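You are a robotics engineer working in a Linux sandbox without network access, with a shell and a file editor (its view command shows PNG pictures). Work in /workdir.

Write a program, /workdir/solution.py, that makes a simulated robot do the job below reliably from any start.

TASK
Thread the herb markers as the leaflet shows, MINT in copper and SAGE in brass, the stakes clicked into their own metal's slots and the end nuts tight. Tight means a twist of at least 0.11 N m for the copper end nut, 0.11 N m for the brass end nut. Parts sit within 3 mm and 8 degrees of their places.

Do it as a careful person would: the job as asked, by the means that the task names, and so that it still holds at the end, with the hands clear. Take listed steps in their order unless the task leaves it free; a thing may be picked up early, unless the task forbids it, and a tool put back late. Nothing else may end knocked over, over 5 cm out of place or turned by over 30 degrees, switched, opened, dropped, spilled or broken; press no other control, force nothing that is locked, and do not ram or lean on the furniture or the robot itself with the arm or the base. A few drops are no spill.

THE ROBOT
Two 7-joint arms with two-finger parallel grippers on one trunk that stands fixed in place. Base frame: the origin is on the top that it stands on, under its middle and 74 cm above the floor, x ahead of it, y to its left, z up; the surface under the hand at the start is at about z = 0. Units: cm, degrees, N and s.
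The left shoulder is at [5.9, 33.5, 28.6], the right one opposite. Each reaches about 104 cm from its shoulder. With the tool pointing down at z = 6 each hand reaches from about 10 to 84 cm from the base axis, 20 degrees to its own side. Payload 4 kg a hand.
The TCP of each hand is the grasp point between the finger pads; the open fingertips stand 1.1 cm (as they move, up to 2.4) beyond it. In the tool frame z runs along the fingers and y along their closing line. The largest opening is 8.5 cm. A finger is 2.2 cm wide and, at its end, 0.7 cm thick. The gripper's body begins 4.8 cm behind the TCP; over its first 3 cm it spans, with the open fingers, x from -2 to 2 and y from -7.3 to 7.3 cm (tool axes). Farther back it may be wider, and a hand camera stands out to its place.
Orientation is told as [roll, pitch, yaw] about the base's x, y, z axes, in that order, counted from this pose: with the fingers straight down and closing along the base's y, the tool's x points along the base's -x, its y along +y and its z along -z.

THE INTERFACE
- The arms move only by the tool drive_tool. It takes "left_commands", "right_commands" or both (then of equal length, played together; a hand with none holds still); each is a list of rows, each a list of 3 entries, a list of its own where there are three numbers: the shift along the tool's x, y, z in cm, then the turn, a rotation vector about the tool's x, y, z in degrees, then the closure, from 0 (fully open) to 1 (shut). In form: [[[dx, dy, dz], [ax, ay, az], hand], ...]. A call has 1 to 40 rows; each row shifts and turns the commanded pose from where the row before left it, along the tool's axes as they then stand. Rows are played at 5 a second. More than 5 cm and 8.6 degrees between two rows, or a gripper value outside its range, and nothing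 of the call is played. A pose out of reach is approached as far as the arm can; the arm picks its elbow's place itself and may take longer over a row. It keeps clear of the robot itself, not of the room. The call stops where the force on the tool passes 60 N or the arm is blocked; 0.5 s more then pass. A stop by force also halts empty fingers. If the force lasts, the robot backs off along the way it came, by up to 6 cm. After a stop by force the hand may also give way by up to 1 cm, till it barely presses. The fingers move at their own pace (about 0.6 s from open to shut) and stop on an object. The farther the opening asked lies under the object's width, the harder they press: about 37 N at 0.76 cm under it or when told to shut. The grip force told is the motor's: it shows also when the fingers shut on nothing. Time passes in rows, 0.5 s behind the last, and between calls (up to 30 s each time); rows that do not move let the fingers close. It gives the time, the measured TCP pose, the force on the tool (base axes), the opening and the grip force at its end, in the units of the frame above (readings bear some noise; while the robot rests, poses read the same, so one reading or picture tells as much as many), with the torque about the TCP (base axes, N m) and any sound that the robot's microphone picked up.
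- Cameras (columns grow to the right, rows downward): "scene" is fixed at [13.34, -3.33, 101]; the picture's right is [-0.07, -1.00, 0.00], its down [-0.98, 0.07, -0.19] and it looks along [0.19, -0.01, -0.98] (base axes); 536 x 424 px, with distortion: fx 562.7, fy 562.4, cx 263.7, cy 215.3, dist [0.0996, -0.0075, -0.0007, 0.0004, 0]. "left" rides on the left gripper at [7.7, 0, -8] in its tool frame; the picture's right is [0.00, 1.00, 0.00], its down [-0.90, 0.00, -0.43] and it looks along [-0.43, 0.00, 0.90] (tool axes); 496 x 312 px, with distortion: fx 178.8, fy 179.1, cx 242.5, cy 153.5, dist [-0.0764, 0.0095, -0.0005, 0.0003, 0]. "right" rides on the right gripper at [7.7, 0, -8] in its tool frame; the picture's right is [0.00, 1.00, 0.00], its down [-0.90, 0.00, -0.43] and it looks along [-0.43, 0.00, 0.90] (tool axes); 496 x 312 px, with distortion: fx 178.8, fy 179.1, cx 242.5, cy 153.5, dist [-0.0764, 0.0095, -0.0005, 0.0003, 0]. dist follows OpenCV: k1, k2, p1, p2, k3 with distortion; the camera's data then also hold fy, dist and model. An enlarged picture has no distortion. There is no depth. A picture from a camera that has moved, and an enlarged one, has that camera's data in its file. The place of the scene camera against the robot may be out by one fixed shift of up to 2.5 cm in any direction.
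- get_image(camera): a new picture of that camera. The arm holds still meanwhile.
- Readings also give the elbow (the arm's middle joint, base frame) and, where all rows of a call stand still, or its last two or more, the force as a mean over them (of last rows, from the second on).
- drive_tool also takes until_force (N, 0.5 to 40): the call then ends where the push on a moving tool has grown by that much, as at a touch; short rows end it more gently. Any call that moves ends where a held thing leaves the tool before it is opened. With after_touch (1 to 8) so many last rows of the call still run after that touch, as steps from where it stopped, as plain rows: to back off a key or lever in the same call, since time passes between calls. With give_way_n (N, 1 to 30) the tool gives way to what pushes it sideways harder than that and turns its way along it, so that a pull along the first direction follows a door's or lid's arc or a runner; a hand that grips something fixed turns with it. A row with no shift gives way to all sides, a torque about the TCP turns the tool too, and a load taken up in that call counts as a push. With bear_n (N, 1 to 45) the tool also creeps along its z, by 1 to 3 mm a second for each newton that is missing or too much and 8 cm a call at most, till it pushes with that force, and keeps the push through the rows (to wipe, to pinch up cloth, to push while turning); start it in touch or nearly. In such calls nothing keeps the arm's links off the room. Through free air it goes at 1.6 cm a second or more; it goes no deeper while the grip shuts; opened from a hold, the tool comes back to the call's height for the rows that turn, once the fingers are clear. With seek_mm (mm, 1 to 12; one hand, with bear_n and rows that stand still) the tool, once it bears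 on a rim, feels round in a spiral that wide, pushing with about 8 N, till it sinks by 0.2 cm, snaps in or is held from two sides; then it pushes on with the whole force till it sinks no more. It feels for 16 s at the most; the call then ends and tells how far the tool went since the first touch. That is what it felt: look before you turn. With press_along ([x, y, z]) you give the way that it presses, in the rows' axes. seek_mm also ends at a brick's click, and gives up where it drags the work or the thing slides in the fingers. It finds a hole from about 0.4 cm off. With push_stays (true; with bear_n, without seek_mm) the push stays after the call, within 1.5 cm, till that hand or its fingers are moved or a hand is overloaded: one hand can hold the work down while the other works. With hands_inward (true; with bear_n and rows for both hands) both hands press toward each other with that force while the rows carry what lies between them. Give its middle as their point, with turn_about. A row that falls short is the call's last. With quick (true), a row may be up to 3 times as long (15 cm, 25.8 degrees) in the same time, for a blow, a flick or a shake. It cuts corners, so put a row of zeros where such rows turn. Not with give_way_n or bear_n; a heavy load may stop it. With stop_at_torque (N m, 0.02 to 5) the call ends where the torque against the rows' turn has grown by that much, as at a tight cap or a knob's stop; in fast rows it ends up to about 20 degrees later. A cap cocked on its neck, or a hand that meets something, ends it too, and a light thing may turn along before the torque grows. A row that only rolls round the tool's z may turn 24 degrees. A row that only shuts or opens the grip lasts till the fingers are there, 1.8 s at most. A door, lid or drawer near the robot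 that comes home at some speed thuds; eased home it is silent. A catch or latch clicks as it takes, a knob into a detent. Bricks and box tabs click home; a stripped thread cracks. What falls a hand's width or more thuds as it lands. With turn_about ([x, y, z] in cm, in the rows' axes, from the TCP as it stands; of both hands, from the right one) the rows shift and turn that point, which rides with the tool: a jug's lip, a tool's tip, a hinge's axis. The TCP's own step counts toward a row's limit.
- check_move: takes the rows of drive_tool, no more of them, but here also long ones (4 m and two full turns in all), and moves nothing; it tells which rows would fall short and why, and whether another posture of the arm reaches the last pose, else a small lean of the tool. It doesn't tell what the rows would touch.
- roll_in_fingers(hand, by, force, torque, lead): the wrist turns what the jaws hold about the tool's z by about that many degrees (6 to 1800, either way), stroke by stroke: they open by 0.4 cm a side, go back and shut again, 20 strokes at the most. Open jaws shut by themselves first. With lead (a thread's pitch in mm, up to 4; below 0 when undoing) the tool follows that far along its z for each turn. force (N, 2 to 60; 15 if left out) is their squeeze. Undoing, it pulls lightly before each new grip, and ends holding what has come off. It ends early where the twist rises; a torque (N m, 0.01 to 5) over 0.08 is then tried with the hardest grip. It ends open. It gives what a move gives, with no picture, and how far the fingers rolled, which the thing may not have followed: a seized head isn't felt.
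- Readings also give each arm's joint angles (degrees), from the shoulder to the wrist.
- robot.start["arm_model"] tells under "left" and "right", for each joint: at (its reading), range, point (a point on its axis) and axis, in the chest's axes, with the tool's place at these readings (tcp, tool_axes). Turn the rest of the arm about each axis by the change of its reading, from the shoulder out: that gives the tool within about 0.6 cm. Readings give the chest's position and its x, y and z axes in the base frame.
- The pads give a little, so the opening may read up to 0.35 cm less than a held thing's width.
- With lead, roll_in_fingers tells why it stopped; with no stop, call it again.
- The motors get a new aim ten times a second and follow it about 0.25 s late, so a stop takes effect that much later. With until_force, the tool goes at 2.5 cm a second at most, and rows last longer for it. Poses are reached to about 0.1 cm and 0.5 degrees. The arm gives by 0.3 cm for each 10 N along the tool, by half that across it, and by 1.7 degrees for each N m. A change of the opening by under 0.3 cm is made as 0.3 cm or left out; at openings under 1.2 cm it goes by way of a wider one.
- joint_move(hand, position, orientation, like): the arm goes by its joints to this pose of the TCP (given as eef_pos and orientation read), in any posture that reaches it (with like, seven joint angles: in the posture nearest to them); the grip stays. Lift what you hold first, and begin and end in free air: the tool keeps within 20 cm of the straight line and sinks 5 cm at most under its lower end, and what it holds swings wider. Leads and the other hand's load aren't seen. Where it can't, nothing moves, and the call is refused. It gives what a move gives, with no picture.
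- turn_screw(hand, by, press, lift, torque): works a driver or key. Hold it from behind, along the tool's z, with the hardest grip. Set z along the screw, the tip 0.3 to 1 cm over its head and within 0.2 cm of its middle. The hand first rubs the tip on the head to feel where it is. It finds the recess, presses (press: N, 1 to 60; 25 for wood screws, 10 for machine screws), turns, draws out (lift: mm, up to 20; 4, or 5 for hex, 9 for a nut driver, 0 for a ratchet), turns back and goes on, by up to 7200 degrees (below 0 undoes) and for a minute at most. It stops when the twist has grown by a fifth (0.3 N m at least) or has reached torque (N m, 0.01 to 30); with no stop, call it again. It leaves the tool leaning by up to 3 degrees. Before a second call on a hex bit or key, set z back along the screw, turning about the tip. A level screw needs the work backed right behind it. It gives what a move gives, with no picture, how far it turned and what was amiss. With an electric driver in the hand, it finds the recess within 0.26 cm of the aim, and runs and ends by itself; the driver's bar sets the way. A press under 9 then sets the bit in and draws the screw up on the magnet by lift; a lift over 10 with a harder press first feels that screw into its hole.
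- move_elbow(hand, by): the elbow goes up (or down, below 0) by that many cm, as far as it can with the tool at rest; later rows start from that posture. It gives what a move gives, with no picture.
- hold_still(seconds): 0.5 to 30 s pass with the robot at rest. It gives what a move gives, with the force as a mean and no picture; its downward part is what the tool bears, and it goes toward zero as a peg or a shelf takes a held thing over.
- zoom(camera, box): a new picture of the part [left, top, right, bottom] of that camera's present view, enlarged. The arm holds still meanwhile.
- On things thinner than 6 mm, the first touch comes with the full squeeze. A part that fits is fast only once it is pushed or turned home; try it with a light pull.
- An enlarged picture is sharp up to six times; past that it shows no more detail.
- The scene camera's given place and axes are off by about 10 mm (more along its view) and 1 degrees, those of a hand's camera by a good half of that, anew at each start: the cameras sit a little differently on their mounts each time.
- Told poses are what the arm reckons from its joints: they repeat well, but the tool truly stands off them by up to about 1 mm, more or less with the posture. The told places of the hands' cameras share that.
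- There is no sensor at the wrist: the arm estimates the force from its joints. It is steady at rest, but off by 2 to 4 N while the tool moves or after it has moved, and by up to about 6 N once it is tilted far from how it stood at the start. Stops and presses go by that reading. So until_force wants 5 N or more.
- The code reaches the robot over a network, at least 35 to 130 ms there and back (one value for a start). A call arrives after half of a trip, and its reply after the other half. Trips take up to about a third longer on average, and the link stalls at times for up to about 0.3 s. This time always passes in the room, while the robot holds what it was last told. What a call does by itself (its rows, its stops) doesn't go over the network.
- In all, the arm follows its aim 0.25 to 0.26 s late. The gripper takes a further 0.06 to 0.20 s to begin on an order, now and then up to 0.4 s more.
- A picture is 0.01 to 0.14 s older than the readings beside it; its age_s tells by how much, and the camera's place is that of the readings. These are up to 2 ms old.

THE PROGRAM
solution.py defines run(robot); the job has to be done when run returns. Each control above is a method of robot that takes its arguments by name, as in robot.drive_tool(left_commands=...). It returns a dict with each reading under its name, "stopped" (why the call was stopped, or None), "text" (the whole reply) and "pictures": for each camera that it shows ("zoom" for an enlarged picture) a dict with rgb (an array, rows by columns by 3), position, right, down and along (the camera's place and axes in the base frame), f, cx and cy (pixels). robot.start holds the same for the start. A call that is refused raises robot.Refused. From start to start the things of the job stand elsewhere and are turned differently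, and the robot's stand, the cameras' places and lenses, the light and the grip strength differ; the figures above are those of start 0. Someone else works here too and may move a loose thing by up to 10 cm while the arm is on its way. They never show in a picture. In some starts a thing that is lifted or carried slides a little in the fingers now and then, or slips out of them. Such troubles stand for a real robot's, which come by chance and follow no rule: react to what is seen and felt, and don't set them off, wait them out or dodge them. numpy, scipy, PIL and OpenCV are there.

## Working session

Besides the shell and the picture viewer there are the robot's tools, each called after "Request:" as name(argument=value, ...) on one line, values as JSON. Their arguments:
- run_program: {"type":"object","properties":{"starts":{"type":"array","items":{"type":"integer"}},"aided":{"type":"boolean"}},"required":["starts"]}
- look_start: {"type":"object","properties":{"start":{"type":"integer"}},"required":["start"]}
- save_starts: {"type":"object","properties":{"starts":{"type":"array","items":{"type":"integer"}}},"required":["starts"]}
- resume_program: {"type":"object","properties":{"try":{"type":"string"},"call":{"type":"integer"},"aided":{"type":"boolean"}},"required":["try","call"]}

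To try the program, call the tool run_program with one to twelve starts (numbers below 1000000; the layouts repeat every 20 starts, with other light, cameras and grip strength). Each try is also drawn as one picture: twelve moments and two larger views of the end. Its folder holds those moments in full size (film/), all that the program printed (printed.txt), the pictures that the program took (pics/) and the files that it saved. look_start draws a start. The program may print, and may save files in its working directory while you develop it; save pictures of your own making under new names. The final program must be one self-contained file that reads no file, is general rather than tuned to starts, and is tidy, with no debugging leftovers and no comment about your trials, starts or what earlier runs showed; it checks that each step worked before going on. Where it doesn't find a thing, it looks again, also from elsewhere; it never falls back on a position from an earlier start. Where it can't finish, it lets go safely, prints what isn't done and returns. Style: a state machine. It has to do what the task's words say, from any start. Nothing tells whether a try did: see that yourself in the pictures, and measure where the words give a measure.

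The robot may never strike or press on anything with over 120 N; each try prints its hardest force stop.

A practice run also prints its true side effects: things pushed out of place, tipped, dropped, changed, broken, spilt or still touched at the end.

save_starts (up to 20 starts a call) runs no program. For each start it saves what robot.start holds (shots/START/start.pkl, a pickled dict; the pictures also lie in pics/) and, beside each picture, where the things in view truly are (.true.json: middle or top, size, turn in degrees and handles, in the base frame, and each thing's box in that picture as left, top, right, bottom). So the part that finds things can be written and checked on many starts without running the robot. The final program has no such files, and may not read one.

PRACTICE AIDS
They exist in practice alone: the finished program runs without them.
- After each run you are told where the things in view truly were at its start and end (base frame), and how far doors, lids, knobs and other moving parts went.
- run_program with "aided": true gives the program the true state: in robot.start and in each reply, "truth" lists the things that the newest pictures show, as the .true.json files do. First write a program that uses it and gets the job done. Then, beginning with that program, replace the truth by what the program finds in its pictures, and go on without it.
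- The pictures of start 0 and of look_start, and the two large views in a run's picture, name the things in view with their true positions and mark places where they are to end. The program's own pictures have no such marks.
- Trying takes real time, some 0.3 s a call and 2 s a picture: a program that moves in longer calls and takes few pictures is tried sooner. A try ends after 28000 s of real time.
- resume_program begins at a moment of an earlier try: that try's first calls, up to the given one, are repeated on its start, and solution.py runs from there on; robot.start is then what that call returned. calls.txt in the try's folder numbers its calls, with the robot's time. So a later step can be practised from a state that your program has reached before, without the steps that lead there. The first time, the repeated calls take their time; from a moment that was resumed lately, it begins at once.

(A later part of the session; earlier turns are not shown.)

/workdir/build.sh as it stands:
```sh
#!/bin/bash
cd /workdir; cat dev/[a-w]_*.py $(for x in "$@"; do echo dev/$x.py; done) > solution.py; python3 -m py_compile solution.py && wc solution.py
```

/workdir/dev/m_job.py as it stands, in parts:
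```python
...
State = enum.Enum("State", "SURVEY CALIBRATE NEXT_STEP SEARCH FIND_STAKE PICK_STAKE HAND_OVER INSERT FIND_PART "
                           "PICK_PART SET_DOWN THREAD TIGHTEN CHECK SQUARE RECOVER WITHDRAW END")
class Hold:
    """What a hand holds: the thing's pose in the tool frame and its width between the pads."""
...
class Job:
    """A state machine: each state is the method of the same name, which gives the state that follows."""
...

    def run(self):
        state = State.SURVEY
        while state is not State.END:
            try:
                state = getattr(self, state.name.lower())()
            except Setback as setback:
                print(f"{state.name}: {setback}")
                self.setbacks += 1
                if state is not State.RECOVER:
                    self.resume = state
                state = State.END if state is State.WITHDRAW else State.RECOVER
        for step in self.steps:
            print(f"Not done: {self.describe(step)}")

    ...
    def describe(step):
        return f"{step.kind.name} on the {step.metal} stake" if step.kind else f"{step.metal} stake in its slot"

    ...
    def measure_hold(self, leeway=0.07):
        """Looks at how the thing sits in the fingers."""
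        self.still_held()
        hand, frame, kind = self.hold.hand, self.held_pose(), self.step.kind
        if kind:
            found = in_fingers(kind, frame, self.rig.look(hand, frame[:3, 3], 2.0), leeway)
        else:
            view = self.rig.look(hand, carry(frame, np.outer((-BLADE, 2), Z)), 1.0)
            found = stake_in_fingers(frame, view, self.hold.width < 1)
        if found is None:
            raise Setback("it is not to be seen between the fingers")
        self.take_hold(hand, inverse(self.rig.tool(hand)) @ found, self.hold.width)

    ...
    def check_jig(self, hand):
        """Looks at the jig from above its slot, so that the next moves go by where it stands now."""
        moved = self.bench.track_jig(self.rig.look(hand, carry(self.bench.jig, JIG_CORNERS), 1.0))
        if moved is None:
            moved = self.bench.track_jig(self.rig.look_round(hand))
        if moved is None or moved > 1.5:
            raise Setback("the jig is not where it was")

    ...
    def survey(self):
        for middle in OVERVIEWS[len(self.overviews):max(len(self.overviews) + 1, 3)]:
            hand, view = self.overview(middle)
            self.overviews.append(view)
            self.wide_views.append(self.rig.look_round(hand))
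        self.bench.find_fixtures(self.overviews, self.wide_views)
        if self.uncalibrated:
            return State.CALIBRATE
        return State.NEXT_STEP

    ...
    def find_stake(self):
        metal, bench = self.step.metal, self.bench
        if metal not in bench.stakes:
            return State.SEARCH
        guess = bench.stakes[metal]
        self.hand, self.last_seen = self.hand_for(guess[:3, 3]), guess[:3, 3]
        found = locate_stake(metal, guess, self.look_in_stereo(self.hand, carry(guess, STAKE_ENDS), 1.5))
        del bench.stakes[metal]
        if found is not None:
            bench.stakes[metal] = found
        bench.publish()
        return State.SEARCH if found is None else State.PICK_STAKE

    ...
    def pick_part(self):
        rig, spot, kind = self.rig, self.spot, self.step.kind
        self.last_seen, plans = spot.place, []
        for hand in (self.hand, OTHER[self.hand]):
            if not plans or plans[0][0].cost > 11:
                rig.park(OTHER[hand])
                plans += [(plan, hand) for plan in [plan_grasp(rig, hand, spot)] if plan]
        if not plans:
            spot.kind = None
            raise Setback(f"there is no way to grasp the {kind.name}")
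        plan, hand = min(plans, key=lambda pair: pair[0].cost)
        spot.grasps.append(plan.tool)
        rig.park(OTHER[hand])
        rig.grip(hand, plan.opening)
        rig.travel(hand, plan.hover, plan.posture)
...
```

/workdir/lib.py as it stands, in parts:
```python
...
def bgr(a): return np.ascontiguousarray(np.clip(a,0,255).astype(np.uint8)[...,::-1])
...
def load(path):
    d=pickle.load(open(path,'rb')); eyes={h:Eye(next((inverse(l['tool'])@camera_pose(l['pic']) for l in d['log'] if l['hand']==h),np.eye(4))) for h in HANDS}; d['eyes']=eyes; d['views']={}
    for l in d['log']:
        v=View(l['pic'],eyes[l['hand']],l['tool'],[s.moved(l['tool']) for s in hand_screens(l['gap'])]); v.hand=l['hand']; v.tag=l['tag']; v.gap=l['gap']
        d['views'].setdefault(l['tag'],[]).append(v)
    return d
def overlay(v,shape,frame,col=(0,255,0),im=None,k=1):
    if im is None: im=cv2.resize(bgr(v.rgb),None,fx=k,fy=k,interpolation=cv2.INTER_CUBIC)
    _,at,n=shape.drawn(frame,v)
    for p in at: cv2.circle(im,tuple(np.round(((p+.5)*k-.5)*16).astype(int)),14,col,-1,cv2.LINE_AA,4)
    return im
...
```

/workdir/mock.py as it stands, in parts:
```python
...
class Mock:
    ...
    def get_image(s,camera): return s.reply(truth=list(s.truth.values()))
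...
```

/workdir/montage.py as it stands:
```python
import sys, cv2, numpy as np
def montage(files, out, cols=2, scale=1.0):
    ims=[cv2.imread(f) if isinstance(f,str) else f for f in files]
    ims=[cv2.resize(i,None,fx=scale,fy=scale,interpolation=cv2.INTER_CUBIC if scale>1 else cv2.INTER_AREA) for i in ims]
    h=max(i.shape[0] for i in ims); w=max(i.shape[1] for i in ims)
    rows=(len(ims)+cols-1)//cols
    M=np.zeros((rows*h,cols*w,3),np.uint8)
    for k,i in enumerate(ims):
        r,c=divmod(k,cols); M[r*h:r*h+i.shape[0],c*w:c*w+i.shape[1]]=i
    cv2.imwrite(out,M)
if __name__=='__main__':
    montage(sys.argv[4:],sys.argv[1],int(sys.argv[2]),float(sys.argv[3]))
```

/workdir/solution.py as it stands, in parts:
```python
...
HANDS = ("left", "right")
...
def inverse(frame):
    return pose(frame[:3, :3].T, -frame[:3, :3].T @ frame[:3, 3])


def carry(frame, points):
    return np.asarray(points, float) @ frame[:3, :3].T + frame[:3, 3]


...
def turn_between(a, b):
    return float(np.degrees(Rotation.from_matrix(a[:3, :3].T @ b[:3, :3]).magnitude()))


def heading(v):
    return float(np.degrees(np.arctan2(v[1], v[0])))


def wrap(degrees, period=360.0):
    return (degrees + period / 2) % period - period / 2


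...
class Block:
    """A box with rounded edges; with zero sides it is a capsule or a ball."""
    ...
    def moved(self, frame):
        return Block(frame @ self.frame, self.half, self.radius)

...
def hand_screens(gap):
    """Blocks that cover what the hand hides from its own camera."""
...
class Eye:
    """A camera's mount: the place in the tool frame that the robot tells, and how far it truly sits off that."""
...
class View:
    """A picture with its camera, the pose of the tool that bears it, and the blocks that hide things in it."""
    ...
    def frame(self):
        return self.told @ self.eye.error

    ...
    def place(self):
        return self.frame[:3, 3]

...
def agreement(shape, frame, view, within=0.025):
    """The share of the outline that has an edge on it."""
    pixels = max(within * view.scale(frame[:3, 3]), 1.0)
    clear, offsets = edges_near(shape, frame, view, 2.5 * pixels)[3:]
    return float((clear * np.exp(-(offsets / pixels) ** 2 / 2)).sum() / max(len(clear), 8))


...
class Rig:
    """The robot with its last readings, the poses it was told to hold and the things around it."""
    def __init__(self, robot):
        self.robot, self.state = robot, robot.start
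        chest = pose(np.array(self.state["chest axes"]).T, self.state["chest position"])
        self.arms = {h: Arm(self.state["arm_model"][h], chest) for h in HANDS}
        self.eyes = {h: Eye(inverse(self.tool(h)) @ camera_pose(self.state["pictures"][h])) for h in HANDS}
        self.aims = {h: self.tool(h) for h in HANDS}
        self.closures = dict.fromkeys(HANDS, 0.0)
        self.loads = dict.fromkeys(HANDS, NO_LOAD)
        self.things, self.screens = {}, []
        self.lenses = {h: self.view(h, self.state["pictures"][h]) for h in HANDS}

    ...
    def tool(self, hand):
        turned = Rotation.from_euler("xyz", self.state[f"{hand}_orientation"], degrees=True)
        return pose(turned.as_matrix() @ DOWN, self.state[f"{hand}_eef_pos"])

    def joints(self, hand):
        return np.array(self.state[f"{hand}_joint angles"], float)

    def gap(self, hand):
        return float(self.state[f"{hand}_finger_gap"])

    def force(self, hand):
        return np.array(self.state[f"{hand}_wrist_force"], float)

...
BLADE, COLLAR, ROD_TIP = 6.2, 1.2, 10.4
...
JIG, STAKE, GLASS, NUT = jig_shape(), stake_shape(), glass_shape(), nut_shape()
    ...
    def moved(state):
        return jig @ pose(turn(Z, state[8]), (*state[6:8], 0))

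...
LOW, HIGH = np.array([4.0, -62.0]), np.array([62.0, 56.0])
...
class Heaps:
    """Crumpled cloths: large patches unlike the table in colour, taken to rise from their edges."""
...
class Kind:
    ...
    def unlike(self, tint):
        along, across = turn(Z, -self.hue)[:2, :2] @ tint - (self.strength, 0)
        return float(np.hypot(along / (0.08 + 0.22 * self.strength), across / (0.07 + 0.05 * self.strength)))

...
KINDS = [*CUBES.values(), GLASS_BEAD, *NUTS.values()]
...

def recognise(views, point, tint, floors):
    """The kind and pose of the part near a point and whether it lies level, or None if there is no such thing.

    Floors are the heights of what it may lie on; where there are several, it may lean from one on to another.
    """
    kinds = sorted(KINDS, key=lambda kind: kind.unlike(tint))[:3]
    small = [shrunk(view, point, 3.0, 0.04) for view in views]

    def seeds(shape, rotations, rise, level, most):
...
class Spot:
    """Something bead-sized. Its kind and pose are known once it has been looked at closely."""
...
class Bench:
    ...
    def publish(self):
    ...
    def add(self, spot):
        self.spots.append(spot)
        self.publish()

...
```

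```bash
cd /workdir && cat dev/x_dev.py dev/x_resume.py t7.py lib.py mock.py; ls runs runs/016* | head -40
```

```text
import pickle, time
np.set_printoptions(precision=2,suppress=True,linewidth=170)
class Dev:
    def __init__(s,robot): s.rig=Rig(robot); s.log=[]; s.truth={}; s.note()
    def note(s):
        for t in s.rig.state.get('truth',[]):
            key=t['name'] if 'glass' not in t['name'] else 'glass%d_%d'%(round(t['centre'][0]),round(t['centre'][1]))
            s.truth[key]=t
    def look(s,tag,h,pts,spare):
        rig=s.rig; v=rig.look(h,pts,spare); s.note(); s.log.append(dict(tag=tag,hand=h,pic=rig.state['pictures']['zoom'],tool=rig.tool(h),gap=rig.gap(h),joints=rig.joints(h),eye=rig.eyes[h].error,truth=rig.state.get('truth'))); return v
    def say(s,tag,h):
        rig=s.rig; t=rig.state['text']; print(tag,rig.tool(h)[:3,3],'F',rig.force(h),'gap',rig.gap(h),'|',[l for l in t.split('\n') if not l.startswith(('left_','right_','chest','time_s','left joints','right joints'))])
    def room(s):
        rig=s.rig; t=dict(yaw=-90,centre=[s.truth['copper marker stake']['centre'][0]+23 if 'gx' not in s.truth else s.truth['gx']+23,0,13.3]); L=pose(turn(Z,t['yaw']+90),t['centre'])@pose(turn(Y,30),(-9.65,0,-13.25))
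        rig.things['leaflet']=[Block.between((0,-29,0),(6,33,30.6),L)]
        rig.things['wall']=[Block.between((-50,55,0),(100,90,150))]
        jig=s.truth['threading jig']; J=pose(turn(Z,jig['yaw']),jig['centre']+np.array([0,0,3.7]))
        rig.things['jig']=[Block.between((-8,-3.2,-7.4),(8,3.2,0),J)]; return J
    def calib(s,h,J):
        rig=s.rig; vs=[]
        for yaw,lean in ((-60,0),(-150,0),(-240,0),(-180,25),(-90,-20),(0,20)):
            T=rig.viewpoint(J[:3,3],20,yaw+(30 if h=='left' else 0),lean)
            try:
                if rig.hand_room(h,T)[0]<2: raise Setback('room')
                rig.travel(h,T)
            except Setback as e: print(h,yaw,lean,e); continue
            vs.append(s.look('jig',h,carry(J,grid((-8,8),(-3.2,3.2),[0])),.7))
        J,a=settle_eye(vs,J); print('jig',h,J[:3,3],heading(J[:3,0]),a)
        cols=[vs[0].colours(carry(J,[(k*4.5+1.3,1,0),(k*4.5-1.3,-1,0)])).mean(0) for k in (1,-1)]
        yel=[(c[1]-c[2])/(c[0]-c[2]) for c in cols]
        return J@pose(turn(Z,180)) if yel[0]>yel[1] else J
def delta(F,F2): d=inverse(F)@F2; return np.r_[d[:3,3],np.degrees(Rotation.from_matrix(d[:3,:3]).as_rotvec())]
def run(robot):
    if 'arm_model' not in robot.start or len(robot.start.get('pictures',{}))<3:
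        print('resumed',[k for k in robot.start if not k.startswith(('left','right'))]); pics={h:robot.get_image(camera=h)['pictures'][h] for h in HANDS}
        robot.start={'arm_model':MODEL,**robot.start,'pictures':pics}
    d=Dev(robot)
    try: body(d,d.rig,d.truth,d.look,d.say)
    finally: pickle.dump(dict(log=d.log,truth=d.truth),open('log.pkl','wb'))
STATE={'left': ([[-0.5942, 0.8043, 0.0, 30.2206], [-0.8043, -0.5942, 0.0, 0.2583], [0.0, -0.0, 1.0, 7.3431], [0.0, 0.0, 0.0, 1.0]], [[0.99997, -0.00293, -0.00705, -0.25084], [0.00292, 0.99999, -0.00172, 0.38664], [0.00706, 0.0017, 0.99997, 0.18766], [0.0, 0.0, 0.0, 1.0]]), 'right': ([[-0.6016, 0.7988, 0.0, 30.249], [-0.7988, -0.6016, 0.0, 0.3016], [0.0, -0.0, 1.0, 7.3647], [0.0, 0.0, 0.0, 1.0]], [[0.99982, -0.0143, -0.01222, 0.33617], [0.01438, 0.99987, 0.00669, 0.79045], [0.01212, -0.00686, 0.9999, -0.13803], [0.0, 0.0, 0.0, 1.0]])}
MODEL={'left': {'at': [-35.73, 30.4, -82.51, 98.37, 30.72, 79.08, 127.86], 'range': [[-175.0, 175.0], [-126.0, 126.0], [-175.0, 175.0], [2.0, 145.0], [-175.0, 175.0], [-117.0, 117.0], [-175.0, 175.0]], 'point': [[6.0, 33.0, -12.83], [5.69, 33.44, 0.0], [13.96, 40.17, 18.15], [22.21, 46.0, 36.61], [34.39, 29.48, 32.96], [40.77, 21.26, 30.94], [40.73, 21.27, 14.19]], 'axis': [[0.0, 0.0, -1.0], [-0.5839, 0.8118, 0.0], [0.4108, 0.2955, 0.8625], [0.618, 0.6052, -0.5018], [0.6034, -0.7743, -0.1908], [0.7888, 0.6147, -0.0003], [-0.0011, 0.0009, -1.0]], 'slides': [False, False, False, False, False, False, False], 'tcp': [40.72, 21.28, -0.01], 'tool_axes': [[-1.0, -0.0012, 0.0011], [-0.0012, 1.0, 0.0009], [-0.0011, 0.0009, -1.0]]}, 'right': {'at': [-36.76, 34.79, -80.9, 82.5, 34.29, 90.96, 138.49], 'range': [[-175.0, 175.0], [-126.0, 126.0], [-175.0, 175.0], [2.0, 145.0], [-175.0, 175.0], [-117.0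, 117.0], [-175.0, 175.0]], 'point': [[6.0, -33.0, -12.83], [5.68, -33.43, 0.0], [14.91, -41.13, 17.28], [24.17, -47.92, 34.92], [39.43, -33.72, 35.65], [47.35, -26.68, 35.84], [47.34, -26.66, 19.09]], 'axis': [[0.0, 0.0, 1.0], [0.5985, 0.8011, 0.0], [-0.4571, 0.3415, -0.8213], [-0.555, 0.612, 0.5634], [-0.7487, -0.6627, -0.0178], [-0.6628, 0.7488, 0.0001], [-0.0007, -0.0007, 1.0]], 'slides': [False, False, False, False, False, False, False], 'tcp': [47.35, -26.65, 4.89], 'tool_axes': [[-1.0, 0.0001, -0.0007], [0.0001, 1.0, 0.0007], [0.0007, 0.0007, -1.0]]}}
from lib import *
import sys
d=load(sys.argv[1]+'/log.pkl'); ims=[]
for l in d['log']:
    if any(l['tag'].startswith(t) for t in sys.argv[4:]):
        im=bgr(l['pic']['rgb']); cv2.putText(im,l['tag'],(4,14),0,.5,(0,255,255)); ims.append(im)
montage(ims,'v/m.png',int(sys.argv[2]),float(sys.argv[3]))
# offline helpers (dev only)
import glob, pickle, os
for f in sorted(glob.glob('/workdir/dev/[a-w]_*.py')): exec(compile(open(f).read(),f,'exec'))
from montage import montage
np.set_printoptions(precision=2,suppress=True,linewidth=170)
def bgr(a): return np.ascontiguousarray(np.clip(a,0,255).astype(np.uint8)[...,::-1])
def ortho(v,x0,x1,y0,y1,z=0,res=.25):
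    xs=np.arange(x1,x0,-res); ys=np.arange(y1,y0,-res); P=grid(xs,ys,[z]).reshape(len(xs),len(ys),3)
    im=bgr(v.colours(P,v.rgb)); at=v.project(P); loc=carry(inverse(v.frame),P)
    im[~((at>=0)&(at<v.size)).all(-1)|(loc[...,2]<.35*np.linalg.norm(loc,axis=-1))]=0
    for x in range(int(np.ceil(x0/10))*10,int(x1),10): cv2.line(im,(0,int((x1-x)/res)),(8,int((x1-x)/res)),(0,0,255)); cv2.putText(im,str(x),(8,int((x1-x)/res)+3),0,.35,(0,0,255))
    for y in range(int(np.ceil(y0/10))*10,int(y1),10): cv2.line(im,(int((y1-y)/res),im.shape[0]-1),(int((y1-y)/res),im.shape[0]-30),(0,0,255)); cv2.putText(im,str(y),(int((y1-y)/res)+1,im.shape[0]-3),0,.35,(0,0,255))
    return im
def load(path):
    d=pickle.load(open(path,'rb')); eyes={h:Eye(next((inverse(l['tool'])@camera_pose(l['pic']) for l in d['log'] if l['hand']==h),np.eye(4))) for h in HANDS}; d['eyes']=eyes; d['views']={}
    for l in d['log']:
        v=View(l['pic'],eyes[l['hand']],l['tool'],[s.moved(l['tool']) for s in hand_screens(l['gap'])]); v.hand=l['hand']; v.tag=l['tag']; v.gap=l['gap']
        d['views'].setdefault(l['tag'],[]).append(v)
    return d
def overlay(v,shape,frame,col=(0,255,0),im=None,k=1):
    if im is None: im=cv2.resize(bgr(v.rgb),None,fx=k,fy=k,interpolation=cv2.INTER_CUBIC)
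    _,at,n=shape.drawn(frame,v)
    for p in at: cv2.circle(im,tuple(np.round(((p+.5)*k-.5)*16).astype(int)),14,col,-1,cv2.LINE_AA,4)
    return im
def crop(v,im,P,half,k=1,out=200):
    c=(v.project(np.array(P))+.5)*k-.5; h=half*v.scale(P)*k; s=out/(2*h)
    return cv2.warpAffine(im,np.array([[s,0,out/2-c[0]*s],[0,s,out/2-c[1]*s]]),(out,out),flags=cv2.INTER_AREA)
def dims(make,p0,items,iters=3,reach=.06,names=None):
    """items: (frame, views, freedom, eye). alternates pose fits with a joint linear step on the dimensions."""
    p=np.array(p0,float)
    for it in range(iters):
        S=make(p); H=np.eye(len(p))*10; g=np.zeros(len(p)); q=[]
        for item in items:
            fr,views,free,eye=item
            fr,a=fit(S,fr,views,free,(reach,reach*.7),eye=eye); item[0]=fr; q.append(a); Js=[];rs=[];ws=[]
            for v in views:
                px=max(reach*v.scale(fr[:3,3]),2); pts,n,t,c,off=edges_near(S,fr,v,px)
                if len(pts)<5: continue
                f=lambda P,F=fr:(v.project(carry(F,P))*n).sum(1); base=f(pts); cols=[]; e=carry(inverse(fr),v.place); P0=S.outline(e)[0]
                idx=[np.argmin(np.linalg.norm(P0-x,axis=1)) for x in pts]
                for k in range(len(p)):
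                    P1=make(p+1e-5*np.eye(len(p))[k]).outline(e)[0]
                    cols.append((f(P1[idx])-base)/1e-5 if len(P1)==len(P0) else base*0)
                cols+=[(f(pts,fr@nudge(1e-5*e6))-base)/1e-5 for e6 in np.eye(6)]
                if eye:
                    e0=eye.error
                    for e6 in np.eye(6): eye.error=e0@nudge(1e-5*e6); cols.append((f(pts)-base)/1e-5)
                    eye.error=e0
                Js.append(np.column_stack(cols)); rs.append(off); ws.append(c/(1+(off/(px/2))**2)**2)
            J=np.vstack(Js); r=np.concatenate(rs); w=np.concatenate(ws); A=(J.T*w)@J; b=(J.T*w)@r; n_=len(p)
            sp=np.array(list(free)+([.8,.8,.8,1,1,1] if eye else []))*np.resize([1,1,1]+[np.pi/180]*3,J.shape[1]-n_)
            Bi=np.linalg.inv(A[n_:,n_:]+np.diag(sp**-2.)); H+=A[:n_,:n_]-A[:n_,n_:]@Bi@A[n_:,:n_]; g+=b[:n_]-A[:n_,n_:]@Bi@b[n_:]
        p=p+np.linalg.solve(H,g); print(np.array2string(p,precision=3),'agree',np.round(np.mean(q),2),np.round(np.min(q),2))
    return p
def loadall(ss=(0,1,3,4,5,6,7,8,9)):
    E=pickle.load(open('/workdir/data/eyes.pkl','rb')); D={}
    for s in ss:
        D[s]=load(f'/workdir/data/{s}.pkl')
        for h in HANDS: D[s]['eyes'][h].error=E[s][h]
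    return D

def start_views(s,d):
    st=pickle.load(open(f'/workdir/shots/{s}/start.pkl','rb')); out=[]
    st=d['start']
    for h in HANDS:
        T=pose(Rotation.from_euler("xyz",st[h+"_orientation"],degrees=True).as_matrix()@DOWN,st[h+"_eef_pos"])
        out.append(View(st['pictures'][h],d['eyes'][h],T,[b.moved(T) for b in hand_screens(8.5)]))
    return out
def parts_of(d): return {k:t for k,t in d['truth'].items() if ('bead' in k or 'glass' in k or 'nut' in k) and 'board' not in k}
# kinematic stand-in for the robot (dev only)
from lib import *
class Mock:
    class Refused(Exception): pass
    def __init__(s,start):
        s.start=pickle.load(open(f'/workdir/shots/{start}/start.pkl','rb')); s.st=dict(s.start)
        s.truth=pickle.load(open(f'/workdir/data/{start}.pkl','rb'))['truth'] if start!=2 else {}
        s.start['truth']=list(s.truth.values())
        chest=pose(np.array(s.st["chest axes"]).T,s.st["chest position"]); s.arms={h:Arm(s.st["arm_model"][h],chest) for h in HANDS}; s.t=0; s.n=0
        s.mount={h:inverse(s.tool(h))@camera_pose(s.start['pictures'][h]) for h in HANDS}
    def tool(s,h): return pose(Rotation.from_euler("xyz",s.st[h+"_orientation"],degrees=True).as_matrix()@DOWN,s.st[h+"_eef_pos"])
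    def put(s,h,T,q):
        s.st[h+'_eef_pos']=T[:3,3].tolist(); s.st[h+'_orientation']=Rotation.from_matrix(T[:3,:3]@DOWN).as_euler('xyz',degrees=True).tolist(); s.st[h+'_joint angles']=list(q)
    def reply(s,**k): s.n+=1; return {**s.st,'stopped':None,'text':'','time_s':s.t,**k}
    def joint_move(s,hand,position,orientation,like):
        s.t+=1+np.abs(np.array(like)-s.st[hand+'_joint angles']).max()/19
        s.put(hand,pose(Rotation.from_euler("xyz",orientation,degrees=True).as_matrix()@DOWN,position),like); return s.reply()
    def drive_tool(s,left_commands=None,right_commands=None,**o):
        for h,rows in (('left',left_commands),('right',right_commands)):
            if not rows: continue
            assert len(rows)<=40
            T=s.tool(h); s.t+=.5+len(rows)/5
            for d,a,c in rows:
                assert np.linalg.norm(d)<=5 and (np.linalg.norm(a)<=8.6 or (abs(a[0])+abs(a[1])<1e-9 and abs(a[2])<=24)) and 0<=c<=1,(d,a,c)
                T=T@nudge(np.r_[d,np.radians(a)])
            Q=s.arms[h].postures(T,np.arange(-80,100,2.)); q=Q[np.argmin(np.abs(Q-s.st[h+'_joint angles']).sum(1))]
            s.put(h,T,q); s.st[h+'_finger_gap']=8.5*(1-c) if c<.99 else 1.8
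        return s.reply()
    def zoom(s,camera,box):
        C=s.tool(camera)@s.mount[camera]
        return s.reply(pictures={'zoom':dict(rgb=np.random.randint(0,255,(312,496,3)).astype(np.uint8),position=C[:3,3],right=C[:3,0],down=C[:3,1],along=C[:3,2],f=179.,cx=248,cy=156)})
    def get_image(s,camera): return s.reply(truth=list(s.truth.values()))
    def hold_still(s,seconds): return s.reply()
    def roll_in_fingers(s,**k): return s.reply()
runs:
002_start0
003_start3
004_start3
005_start3
006_start3
007_start0
007_start1
007_start2
007_start4
007_start5
007_start6
007_start7
007_start8
007_start9
008_start0
008_start3
009_start0
009_start3
010_start0
010_start3
011_start3
012_start3
013_start3
014_start3
015_start3
016_start3

runs/016_start3:
calls.txt
film
film.png
log.pkl
pics
printed.txt
solution.py
```

```bash
cd /workdir && cat > dev/x_log.py <<'EOF'


# ======== dev harness
import pickle, time, traceback, zlib, base64
np.set_printoptions(precision=2,suppress=True,linewidth=200)
class D:
    n=0; log=[]; truth={}; state=''; job=None; out=None; marks={}; fixed={}; last=[]
def say(*a):
    print(*a,file=D.out); D.out.flush()
def delta(F,F2): d=inverse(F)@F2; return np.r_[d[:3,3],np.degrees(Rotation.from_matrix(d[:3,:3]).as_rotvec())]
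def near_truth(p):
    ts=[t for t in D.last if 'centre' in t and 'board' not in t['name'] and 'stake' not in t['name']]
    if not ts: return ''
    t=min(ts,key=lambda t:np.linalg.norm(np.array(t['centre'])-p)); return f"[truth {t['name']} err {p-np.array(t['centre'])} yaw {t.get('yaw')}]"
_call=Rig.call
def call(self,name,**k):
    D.n+=1; c0=time.process_time()
    try: r=_call(self,name,**k)
    except Setback as e: say(f'  #{D.n} {name} REFUSED {e}'); D.n-=1; raise
    h=k.get('hand') or k.get('camera') or ('left' if 'left_commands' in k else 'right')
    if name in('zoom','get_image'):
        D.last=r.get('truth') or []
        pic=dict(r['pictures']['zoom' if name=='zoom' else h]); pic['rgb']=np.asarray(pic['rgb'],np.uint8)
        D.log.append(dict(tag=f'{D.n}_{D.state}',n=D.n,hand=h,pic=pic,tool=self.tool(h),gap=self.gap(h),joints=self.joints(h),eye=self.eyes[h].error,mount=self.eyes[h].mount,truth=r.get('truth')))
        say(f'  #{D.n} {name} {h}')
    else:
        extra=[l for l in r['text'].split('\n') if l and not l.startswith(('left_','right_','chest','time_s','left joints','right joints','truth'))]
        o={a:(np.round(b,2).tolist() if not isinstance(b,str) else b) for a,b in k.items() if a not in('left_commands','right_commands','hand','position','orientation','like')}
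        T=self.tool(h); say(f"  #{D.n} t={r['time_s']:.0f} {name} {h} {o or ''} -> {T[:3,3]} z{T[:3,2]} yaw {heading(-T[:3,0]):.0f} gap {self.gap(h)} F{self.force(h)}",' | '.join(extra)[:300])
    return r
Rig.call=call
def snapshot(j,state):
    r,b=j.rig,j.bench
    if b.jig is None or j.uncalibrated: return
    D.fixed.update(model=r.state['arm_model'],cloth=b.cloths[0].outside.astype(np.float16),leaflet=b.leaflet[0].frame,mounts={h:r.eyes[h].mount for h in HANDS})
    sp=[dict(place=s.place,tint=s.tint,kind=s.kind and s.kind.name,frame=s.frame,looks=list(s.looks),grasps=list(s.grasps)) for s in b.spots+([j.spot] if j.spot else [])]
    D.marks[D.n]=pickle.dumps(dict(state=state,eyes={h:r.eyes[h].error for h in HANDS},aims=r.aims,closures=r.closures,loads=r.loads,jig=b.jig,boards=b.boards,stakes=b.stakes,
        stacks={m:[k.name for k in ks] for m,ks in b.stacks.items()},spots=sp,spot=(b.spots.index(j.spot) if j.spot in b.spots else -1) if j.spot else None,steps=len(j.steps),
        hold=j.hold and vars(j.hold),job={k:v for k,v in vars(j).items() if isinstance(v,(int,float,str,np.ndarray,dict,type(None))) and k not in('hold','spot')},resume=j.resume.name))
def restore(j,m,fixed):
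    r,b=j.rig,j.bench; K={k.name:k for k in KINDS}
    for h in HANDS: r.eyes[h].error=m['eyes'][h]; r.eyes[h].mount=fixed['mounts'][h]
    r.aims,r.closures,r.loads,b.jig,b.boards,b.stakes=[m[k] for k in('aims','closures','loads','jig','boards','stakes')]
    b.stacks={a:[K[n] for n in ks] for a,ks in m['stacks'].items()}
    b.leaflet=[Block(fixed['leaflet'],(10,21,15.3),.5)]; H=Heaps.__new__(Heaps); H.corner=HIGH+12; H.outside=fixed['cloth'].astype(float); b.cloths=[H]
    sp=[]
    for d in m['spots']:
        s=Spot(d['place'],d['tint']); s.kind=K.get(d['kind']); s.frame,s.looks,s.grasps=d['frame'],d['looks'],d['grasps']; sp.append(s)
    b.spots=sp[:-1] if m['spot'] is not None else sp; j.spot=None if m['spot'] is None else sp[m['spot']]
    j.steps=j.steps[len(j.steps)-m['steps']:]; j.uncalibrated=[]; vars(j).update(m['job']); j.resume=State[m['resume']]
    if m['hold']: j.hold=Hold.__new__(Hold); vars(j.hold).update(m['hold'])
    b.publish()
def wrap_state(name):
    f=getattr(Job,name)
    def g(self):
        D.state=name; D.job=self; snapshot(self,name.upper()); c=time.process_time()
        say(f"== {name.upper()} after #{D.n} t={self.rig.state['time_s']:.0f} :",self.describe(self.step) if self.steps else '')
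        try: return f(self)
        except Setback as e: say('  SETBACK',e); raise
        finally:
            if time.process_time()-c>3: say(f'  cpu {time.process_time()-c:.1f}')
    setattr(Job,name,g)
for s_ in State:
    if s_ is not State.END: wrap_state(s_.name.lower())
def spy(name,tell,owner=None):
    f=getattr(owner,name) if owner else globals()[name]
    def g(*a,**k):
        r=f(*a,**k)
        try: say('   ',name+':',tell(r,*a,**k))
        except Exception as e: say('   ',name,'spy failed',repr(e))
        return r
    setattr(owner,name,g) if owner else globals().__setitem__(name,g)
_fit=fit
def fit(*a,**k):
    r=_fit(*a,**k); D.share=r[1]; return r
def drawn(shape,F):
    if D.log and F is not None: D.log[-1].setdefault('drawn',[]).append((next(n for n in('JIG','STAKE','GLASS','NUT','CUBE') if globals()[n] is shape),F))
    return ''
def tf(F): return f'{F[:3,3]} z{F[:3,2]} head {heading(F[:3,0]):.1f}'
spy('settle_eye',lambda r,views,jig:f'{tf(r[0])} share {r[1]:.2f} eye {delta(np.eye(4),views[0].eye.error)}')
spy('recognise',lambda r,v,p,t,fl:f'{p} floors {fl} -> '+('None '+near_truth(p) if r is None else f'{r[0].name} {tf(r[1])} level {r[2]} {near_truth(r[1][:3,3])}'+drawn(r[0].shape,r[1])))
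spy('follow',lambda r,k,F,v,*a:f'share {D.share:.2f} '+('None' if r is None else f'moved {r[:3,3]-F[:3,3]} {wrap(heading(r[:3,0])-heading(F[:3,0])):.1f} {near_truth(r[:3,3])}'+drawn(k.shape,r)))
spy('in_fingers',lambda r,k,F,v,*a:'None' if r is None else f'agree {agreement(k.shape,r,v):.2f} held {(inverse(v.tool)@r)[:3,3]} z{(inverse(v.tool)@r)[:3,2]} change {v.tool[:3,:3].T@(r-F)[:3,3]} {turn_between(r,F):.1f} {near_truth(r[:3,3])}'+drawn(k.shape,r))
spy('stake_in_fingers',lambda r,F,v,*a:f'share {D.share:.2f} '+('None' if r is None else f'change {delta(F,r)} foot moved {carry(r,-BLADE*Z)-carry(F,-BLADE*Z)}'+drawn(STAKE,r)))
spy('locate_stake',lambda r,m,g,v:'None' if r is None else f'{tf(r)} moved {r[:3,3]-g[:3,3]}'+drawn(STAKE,r))
spy('seated',lambda r,k,F,v,*a:f'share {D.share:.2f} '+('None' if r is None else f'off {delta(F,r)} {near_truth(r[:3,3])}'+drawn(k.shape if k else STAKE,r)))
spy('plan_grasp',lambda r,rig,h,s:f'{h} '+('None' if r is None else f'cost {r.cost:.1f} tool z{r.tool[:3,2]} y{r.tool[:3,1]} opening {r.opening:.1f} held {r.held[:3,3]} z{r.held[:3,2]}'))
spy('track_jig',lambda r,b,v:f'moved {r} share {D.share:.2f} {tf(b.jig)}'+drawn(JIG,b.jig),Bench)
spy('take_in',lambda r,b,v,m:f'stakes { {k:f[:3,3] for k,f in b.stakes.items()} } spots '+' '.join(f"({s.place[0]:.0f},{s.place[1]:.0f} {(s.kind or min(KINDS,key=lambda k:k.unlike(s.tint))).name[:2]}{'!' if s.kind else ''})" for s in b.spots),Bench)
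spy('find_fixtures',lambda r,b,*a:f'jig {tf(b.jig)} boards {[tf(f) for f in b.boards.values()]} leaflet {b.leaflet[0].frame[:3,3]}',Bench)
RESUME=None
def run(robot):
    D.out=open('trace.txt','w')
    try:
        if RESUME:
            n,m,fixed=pickle.loads(zlib.decompress(base64.b64decode(RESUME))); m=pickle.loads(m); D.n=n+2
            pics={h:robot.get_image(camera=h) for h in HANDS}
            robot.start={'arm_model':fixed['model'],**robot.start,**pics['right'],'pictures':{h:pics[h]['pictures'][h] for h in HANDS}}
            job=Job(robot); restore(job,m,fixed); job.run(State[m['state']])
        else: Job(robot).run()
    except Exception: traceback.print_exc(file=D.out); raise
    finally:
        D.out.close(); pickle.dump(dict(log=D.log,marks=D.marks,fixed=D.fixed,truth={}),open('log.pkl','wb'))
EOF
cat > mkresume.py <<'EOF'
import sys,pickle,zlib,base64
d=pickle.load(open(sys.argv[1]+'/log.pkl','rb')); n=int(sys.argv[2])
open('/workdir/dev/x_res.py','w').write('RESUME=%r\n'%base64.b64encode(zlib.compress(pickle.dumps((n,d['marks'][n],d['fixed'])))).decode())
print(pickle.loads(d['marks'][n])['state'])
EOF
cat > show.py <<'EOF'
# show.py RUNDIR cols scale n1 n2 ... : logged pictures with fitted outlines
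from lib import *
import sys
d=pickle.load(open(sys.argv[1]+'/log.pkl','rb')); ims=[]
for l in d['log']:
    if any(str(l['n'])==t or l['tag'].endswith('_'+t) for t in sys.argv[4:]):
        e=Eye(l['mount']); e.error=l['eye']; v=View(l['pic'],e,l['tool'],[s.moved(l['tool']) for s in hand_screens(l['gap'])])
        im=bgr(v.rgb)
        for name,F in l.get('drawn',[]): overlay(v,globals()[name],F,im=im)
        cv2.putText(im,l['tag'],(4,16),0,.6,(0,255,255),2); ims.append(im)
montage(ims,'v/m.png',int(sys.argv[2]),float(sys.argv[3]))
EOF
python3 - <<'EOF'
import re
p='/workdir/dev/m_job.py'; s=open(p).read()
s=s.replace('''    def run(self):
        state = State.SURVEY
''','''    def run(self, state=State.SURVEY):
''')
open(p,'w').write(s)
EOF
./build.sh x_log; cat > t30.py <<'EOF'
# crude check for undefined names
import ast,builtins,sys,symtable
src=open('/workdir/solution.py').read(); top=symtable.symtable(src,'s','exec')
G={s.get_name() for s in top.get_symbols() if s.is_assigned() or s.is_imported() or s.is_namespace()}|set(dir(builtins)); used=set()
def walk(t):
    for s in t.get_symbols():
        if s.is_global() and s.is_referenced():
            used.add(s.get_name())
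            if s.get_name() not in G: print('undefined',s.get_name(),'in',t.get_name())
        if t.get_type()=='function' and s.is_local() and not s.is_referenced() and not s.get_name().startswith(('_','.')) and not any(s.get_name() in [x.get_name() for x in c.get_symbols()] for c in t.get_children()): print('unused local',s.get_name(),'in',t.get_name())
    for c in t.get_children(): walk(c)
walk(top); print('unused globals',sorted(G-used-set(dir(builtins))))
EOF
python3 t30.py
```

```text
  2247  13550 114927 solution.py
unused local step in rectangle
unused local corners in rectangle
unused local xy in edge_maps
unused local clear in edge_maps
unused local row in search_steps
unused local shape in fit
unused local reach in fit
unused local at in misses
unused local chest in __init__
unused local tool in robot_blocks
unused local but in blocks
unused local distance in take_vantage
unused local lean in take_vantage
unused local around in take_vantage
unused local yaw in take_vantage
unused local frame in lambda
unused local half_x in find_board
unused local half_y in find_board
unused local wide in spots_in
unused local rows in spots_in
unused local columns in spots_in
unused local letters in read_cube
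unused local point in tint_at
unused local band in tint_at
unused local step in tiltings
unused local shape in seeds
unused local rotations in seeds
unused local rise in seeds
unused local most in seeds
unused local frame in metal_of
unused local view in stakes_in
unused local low in stakes_in
unused local high in stakes_in
unused local metal in locate_stake
unused local views in locate_stake
unused local rotations in locate_stake
unused local self in board_blocks
unused local spare in board_blocks
unused local flat in edge_distance
unused local patience in likeliest
unused local spot in remove
unused local heights in plan_set_down
unused local place in plan_set_down
unused local yaw in square
unused local c0 in call
unused local jig in lambda
unused local v in lambda
unused local t in lambda
unused local v in lambda
unused local a in lambda
unused local a in lambda
unused local v in lambda
unused local a in lambda
unused local m in lambda
unused local v in lambda
unused local v in lambda
unused local a in lambda
unused local rig in lambda
unused local s in lambda
unused local v in lambda
unused local r in lambda
unused local v in lambda
unused local m in lambda
unused local r in lambda
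unused local a in lambda
unused globals ['PAD_LONG', 'Step', '_', 'pattern', 'run']
```

Request:
run_program(starts=[0,3,4], aided=true)

```text
start 0: the program ran to its end; ended at 569 s after 214 calls; force stops 0; side effects: marker stake1 is still touched; picture: runs/017_start0/film.png
truly, at the start (base frame, cm): threading jig middle [38.7, -6.2, 3.7], turned 1.0 degrees; round glass bead middle [48.5, -35.2, 1.4], turned 125.0 degrees; teal letter bead middle [38.1, 18.9, 1.7], turned 172.0 degrees; pink letter bead middle [31.5, 16.4, 1.7], turned 53.0 degrees; yellow letter bead middle [33.8, 6.4, 1.3], turned 43.0 degrees; red letter bead middle [28.1, 22.8, 1.7], turned 85.0 degrees; round glass bead middle [37.9, -18.6, 0.6], turned -98.0 degrees; blue letter bead middle [46.9, 6.8, 0.9], turned 118.0 degrees; green letter bead middle [32.1, 11.6, 1.7], turned -154.0 degrees; orange letter bead middle [36.8, 15.0, 1.7], turned -122.0 degrees; purple letter bead middle [34.5, 27.4, 1.7], turned 97.0 degrees; copper marker stake middle [38.0, -23.5, 2.8], turned -90.0 degrees; copper end nut middle [43.4, -18.7, 0.9], turned -30.0 degrees; brass marker stake middle [38.0, -29.0, 2.8], turned -90.0 degrees; brass end nut middle [25.5, -29.9, 0.9], turned 120.0 degrees; white letter bead middle [42.4, 15.9, 1.7], turned -87.0 degrees
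truly, at the end (base frame, cm): threading jig middle [38.7, -6.2, 3.7], turned 1.0 degrees; round glass bead middle [48.5, -35.2, 1.4], turned 125.0 degrees; teal letter bead middle [38.1, 18.9, 1.7], turned 172.0 degrees; pink letter bead middle [31.5, 16.4, 1.7], turned 53.0 degrees; yellow letter bead middle [33.8, 6.4, 1.3], turned 43.0 degrees; red letter bead middle [28.1, 22.8, 1.7], turned 85.0 degrees; round glass bead middle [37.9, -18.6, 0.6], turned -98.0 degrees; blue letter bead middle [46.9, 6.8, 0.9], turned 118.0 degrees; green letter bead middle [32.1, 11.6, 1.7], turned -154.0 degrees; orange letter bead middle [36.8, 15.0, 1.7], turned -122.0 degrees; purple letter bead middle [34.5, 27.4, 1.7], turned 97.0 degrees; copper marker stake middle [39.9, -38.7, 30.8], turned 0.0 degrees; copper end nut middle [43.4, -18.7, 0.9], turned -30.0 degrees; brass marker stake middle [38.0, -29.0, 2.8], turned -90.0 degrees; brass end nut middle [25.5, -29.9, 0.9], turned 120.0 degrees; teal t-shirt middle [43.0, -53.7, 3.2], its own corners (two of the hem, then the upper outer ends) [[43.5, -61.6, 0.1], [42.6, -54.4, 0.1], [52.8, -48.7, 0.1], [35.3, -59.2, 0.1]], the middle of its top edge [45.2, -45.3, 0.5], 20% lying open
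CALIBRATE: the views of the jig do not agree
CALIBRATE: the views of the jig do not agree
CALIBRATE: the views of the jig do not agree
HAND_OVER: the fingers met something on their way to the rod
HAND_OVER: the fingers met something on their way to the rod
HAND_OVER: the fingers did not close on the rod
HAND_OVER: the fingers did not close on the rod
HAND_OVER: the fingers met something on their way to the rod
HAND_OVER: the fingers did not close on the rod
HAND_OVER: the fingers met something on their way to the rod
HAND_OVER: the fingers met something on their way to the rod
HAND_OVER: the fingers did not close on the rod
HAND_OVER: the fingers did not close on the rod
Not done: copper stake in its slot
Not done: brass stake in its slot
Not done: glass bead on the copper stake
Not done: glass bead on the brass stake
Not done: E bead on the brass stake
Not done: T bead on the copper stake
Not done: G bead on the brass stake
Not done: N bead on the copper stake
Not done: A bead on the brass stake
Not done: I bead on the copper stake
Not done: S bead on the brass stake
Not done: M bead on the copper stake
Not done: copper end nut on the copper stake
Not done: brass end nut on the brass stake

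start 3: the program ran to its end; ended at 710 s after 378 calls; force stops 0; side effects: marker n is still touched; picture: runs/017_start3/film.png
truly, at the start (base frame, cm): threading jig middle [30.3, 0.3, 3.7], turned 54.0 degrees; round glass bead middle [42.3, -36.2, 0.6], turned 81.0 degrees; teal letter bead middle [39.4, 25.6, 1.7], turned -124.0 degrees; pink letter bead middle [20.9, 28.4, 0.9], turned -100.0 degrees; yellow letter bead middle [33.9, 30.0, 1.7], turned -174.0 degrees; red letter bead middle [25.4, 19.5, 1.7], turned -17.0 degrees; round glass bead middle [26.0, -36.4, 0.6], turned -95.0 degrees; blue letter bead middle [26.5, 15.2, 1.7], turned 168.0 degrees; green letter bead middle [35.1, 36.7, 0.9], turned 177.0 degrees; orange letter bead middle [25.3, 36.1, 0.9], turned 155.0 degrees; purple letter bead middle [32.5, 21.2, 1.7], turned -51.0 degrees; copper marker stake middle [33.0, -18.5, 2.8], turned -90.0 degrees; copper end nut middle [24.0, -29.9, 1.7], turned -153.0 degrees; brass marker stake middle [33.0, -24.0, 2.8], turned -90.0 degrees; brass end nut middle [24.3, -13.6, 0.9], turned -146.0 degrees; white letter bead middle [37.4, 20.9, 1.7], turned -87.0 degrees
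truly, at the end (base frame, cm): threading jig middle [30.3, 0.3, 3.7], turned 54.0 degrees; round glass bead middle [27.6, -3.2, 9.2], turned 119.0 degrees; teal letter bead middle [27.6, -3.3, 10.7], turned -124.0 degrees; pink letter bead middle [40.1, 40.0, 29.8], turned -30.0 degrees; yellow letter bead middle [33.9, 30.0, 1.7], turned -174.0 degrees; red letter bead middle [25.4, 19.5, 1.7], turned -17.0 degrees; round glass bead middle [33.0, 4.0, 9.2], turned -73.0 degrees; blue letter bead middle [32.9, 3.9, 10.7], turned -125.0 degrees; green letter bead middle [32.9, 3.9, 12.5], turned 55.0 degrees; orange letter bead middle [25.3, 36.1, 0.9], turned 155.0 degrees; purple letter bead middle [32.5, 21.2, 1.7], turned -51.0 degrees; copper marker stake middle [27.6, -3.3, 9.5], turned 54.0 degrees; copper end nut middle [24.0, -29.9, 1.7], turned -153.0 degrees; brass marker stake middle [32.9, 4.0, 9.5], turned 54.0 degrees; brass end nut middle [24.3, -13.6, 0.9], turned -146.0 degrees; teal t-shirt middle [38.0, -48.7, 3.2], its own corners (two of the hem, then the upper outer ends) [[38.5, -56.6, 0.1], [37.6, -49.4, 0.1], [47.8, -43.7, 0.1], [30.3, -54.2, 0.1]], the middle of its top edge [40.2, -40.3, 0.5], 20% lying open
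SET_DOWN: joint_move was refused: it found no way there; nothing moved
SET_DOWN: joint_move was refused: it found no way there; nothing moved
SET_DOWN: joint_move was refused: it found no way there; nothing moved
SET_DOWN: joint_move was refused: it found no way there; nothing moved
SET_DOWN: joint_move was refused: it found no way there; nothing moved
SET_DOWN: joint_move was refused: it found no way there; nothing moved
SET_DOWN: joint_move was refused: it found no way there; nothing moved
SET_DOWN: joint_move was refused: it found no way there; nothing moved
SET_DOWN: joint_move was refused: it found no way there; nothing moved
SET_DOWN: joint_move was refused: it found no way there; nothing moved
Not done: N bead on the copper stake
Not done: A bead on the brass stake
Not done: I bead on the copper stake
Not done: S bead on the brass stake
Not done: M bead on the copper stake
Not done: copper end nut on the copper stake
Not done: brass end nut on the brass stake

start 4: the program ran to its end; ended at 260 s after 93 calls; force stops 0; side effects: marker stake1 is still touched; picture: runs/017_start4/film.png
truly, at the start (base frame, cm): threading jig middle [29.8, -10.8, 3.7], turned 164.0 degrees; round glass bead middle [16.1, -23.7, 0.6], turned 12.0 degrees; teal letter bead middle [37.1, 6.6, 0.9], turned -100.0 degrees; pink letter bead middle [26.9, 10.7, 1.7], turned -98.0 degrees; yellow letter bead middle [37.4, 17.9, 0.9], turned 31.0 degrees; red letter bead middle [26.9, 16.4, 1.7], turned -109.0 degrees; round glass bead middle [23.8, -34.5, 1.4], turned -112.0 degrees; blue letter bead middle [21.2, 10.5, 1.7], turned -6.0 degrees; orange letter bead middle [16.9, 11.1, 1.3], turned 49.0 degrees; purple letter bead middle [17.2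, 19.2, 1.4], turned -139.0 degrees; copper marker stake middle [28.3, -25.2, 2.8], turned -90.0 degrees; copper end nut middle [34.3, -41.2, 1.7], turned -32.0 degrees; brass marker stake middle [28.3, -30.7, 2.8], turned -90.0 degrees; brass end nut middle [43.0, -34.7, 0.8], turned -145.0 degrees; leaflet middle [52.0, -6.1, 13.3], turned -91.0 degrees; teal t-shirt middle [33.0, -53.7, 3.2], its own corners (two of the hem, then the upper outer ends) [[33.4, -61.6, 0.1], [32.6, -54.4, 0.1], [42.8, -48.8, 0.1], [25.3, -59.2, 0.1]], the middle of its top edge [35.2, -45.3, 0.5], 20% lying open
truly, at the end (base frame, cm): threading jig middle [37.7, 35.9, 23.0], turned -119.0 degrees; round glass bead middle [16.1, -23.7, 0.6], turned 12.0 degrees; teal letter bead middle [37.1, 6.6, 0.9], turned -100.0 degrees; pink letter bead middle [26.9, 10.7, 1.7], turned -98.0 degrees; yellow letter bead middle [37.4, 17.9, 0.9], turned 31.0 degrees; red letter bead middle [26.9, 16.4, 1.7], turned -109.0 degrees; round glass bead middle [23.8, -34.5, 1.4], turned -112.0 degrees; blue letter bead middle [21.2, 10.5, 1.7], turned -6.0 degrees; green letter bead middle [20.1, 27.3, 1.7], turned -26.0 degrees; orange letter bead middle [16.9, 11.1, 1.3], turned 49.0 degrees; purple letter bead middle [17.2, 19.2, 1.4], turned -139.0 degrees; copper marker stake middle [40.0, 40.0, 28.6], turned 61.0 degrees; copper end nut middle [34.3, -41.2, 1.7], turned -32.0 degrees; brass marker stake middle [28.3, -30.7, 2.8], turned -90.0 degrees; brass end nut middle [43.0, -34.7, 0.8], turned -145.0 degrees; purple cloth middle [41.8, 43.3, 1.6], its own corners [[38.3, 54.5, 0.1], [32.9, 41.1, 1.3], [39.1, 27.6, 2.2], [52.8, 45.7, 0.1]], 37% lying open
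INSERT: the stake did not click into its slot
INSERT: it is not to be seen between the fingers
INSERT: it is not to be seen between the fingers
INSERT: it is not to be seen between the fingers
INSERT: it is not to be seen between the fingers
INSERT: it is not to be seen between the fingers
INSERT: it is not to be seen between the fingers
INSERT: it is not to be seen between the fingers
INSERT: it is not to be seen between the fingers
INSERT: it is not to be seen between the fingers
Not done: copper stake in its slot
Not done: brass stake in its slot
Not done: glass bead on the copper stake
Not done: glass bead on the brass stake
Not done: E bead on the brass stake
Not done: T bead on the copper stake
Not done: G bead on the brass stake
Not done: N bead on the copper stake
Not done: A bead on the brass stake
Not done: I bead on the copper stake
Not done: S bead on the brass stake
Not done: M bead on the copper stake
Not done: copper end nut on the copper stake
Not done: brass end nut on the brass stake
```

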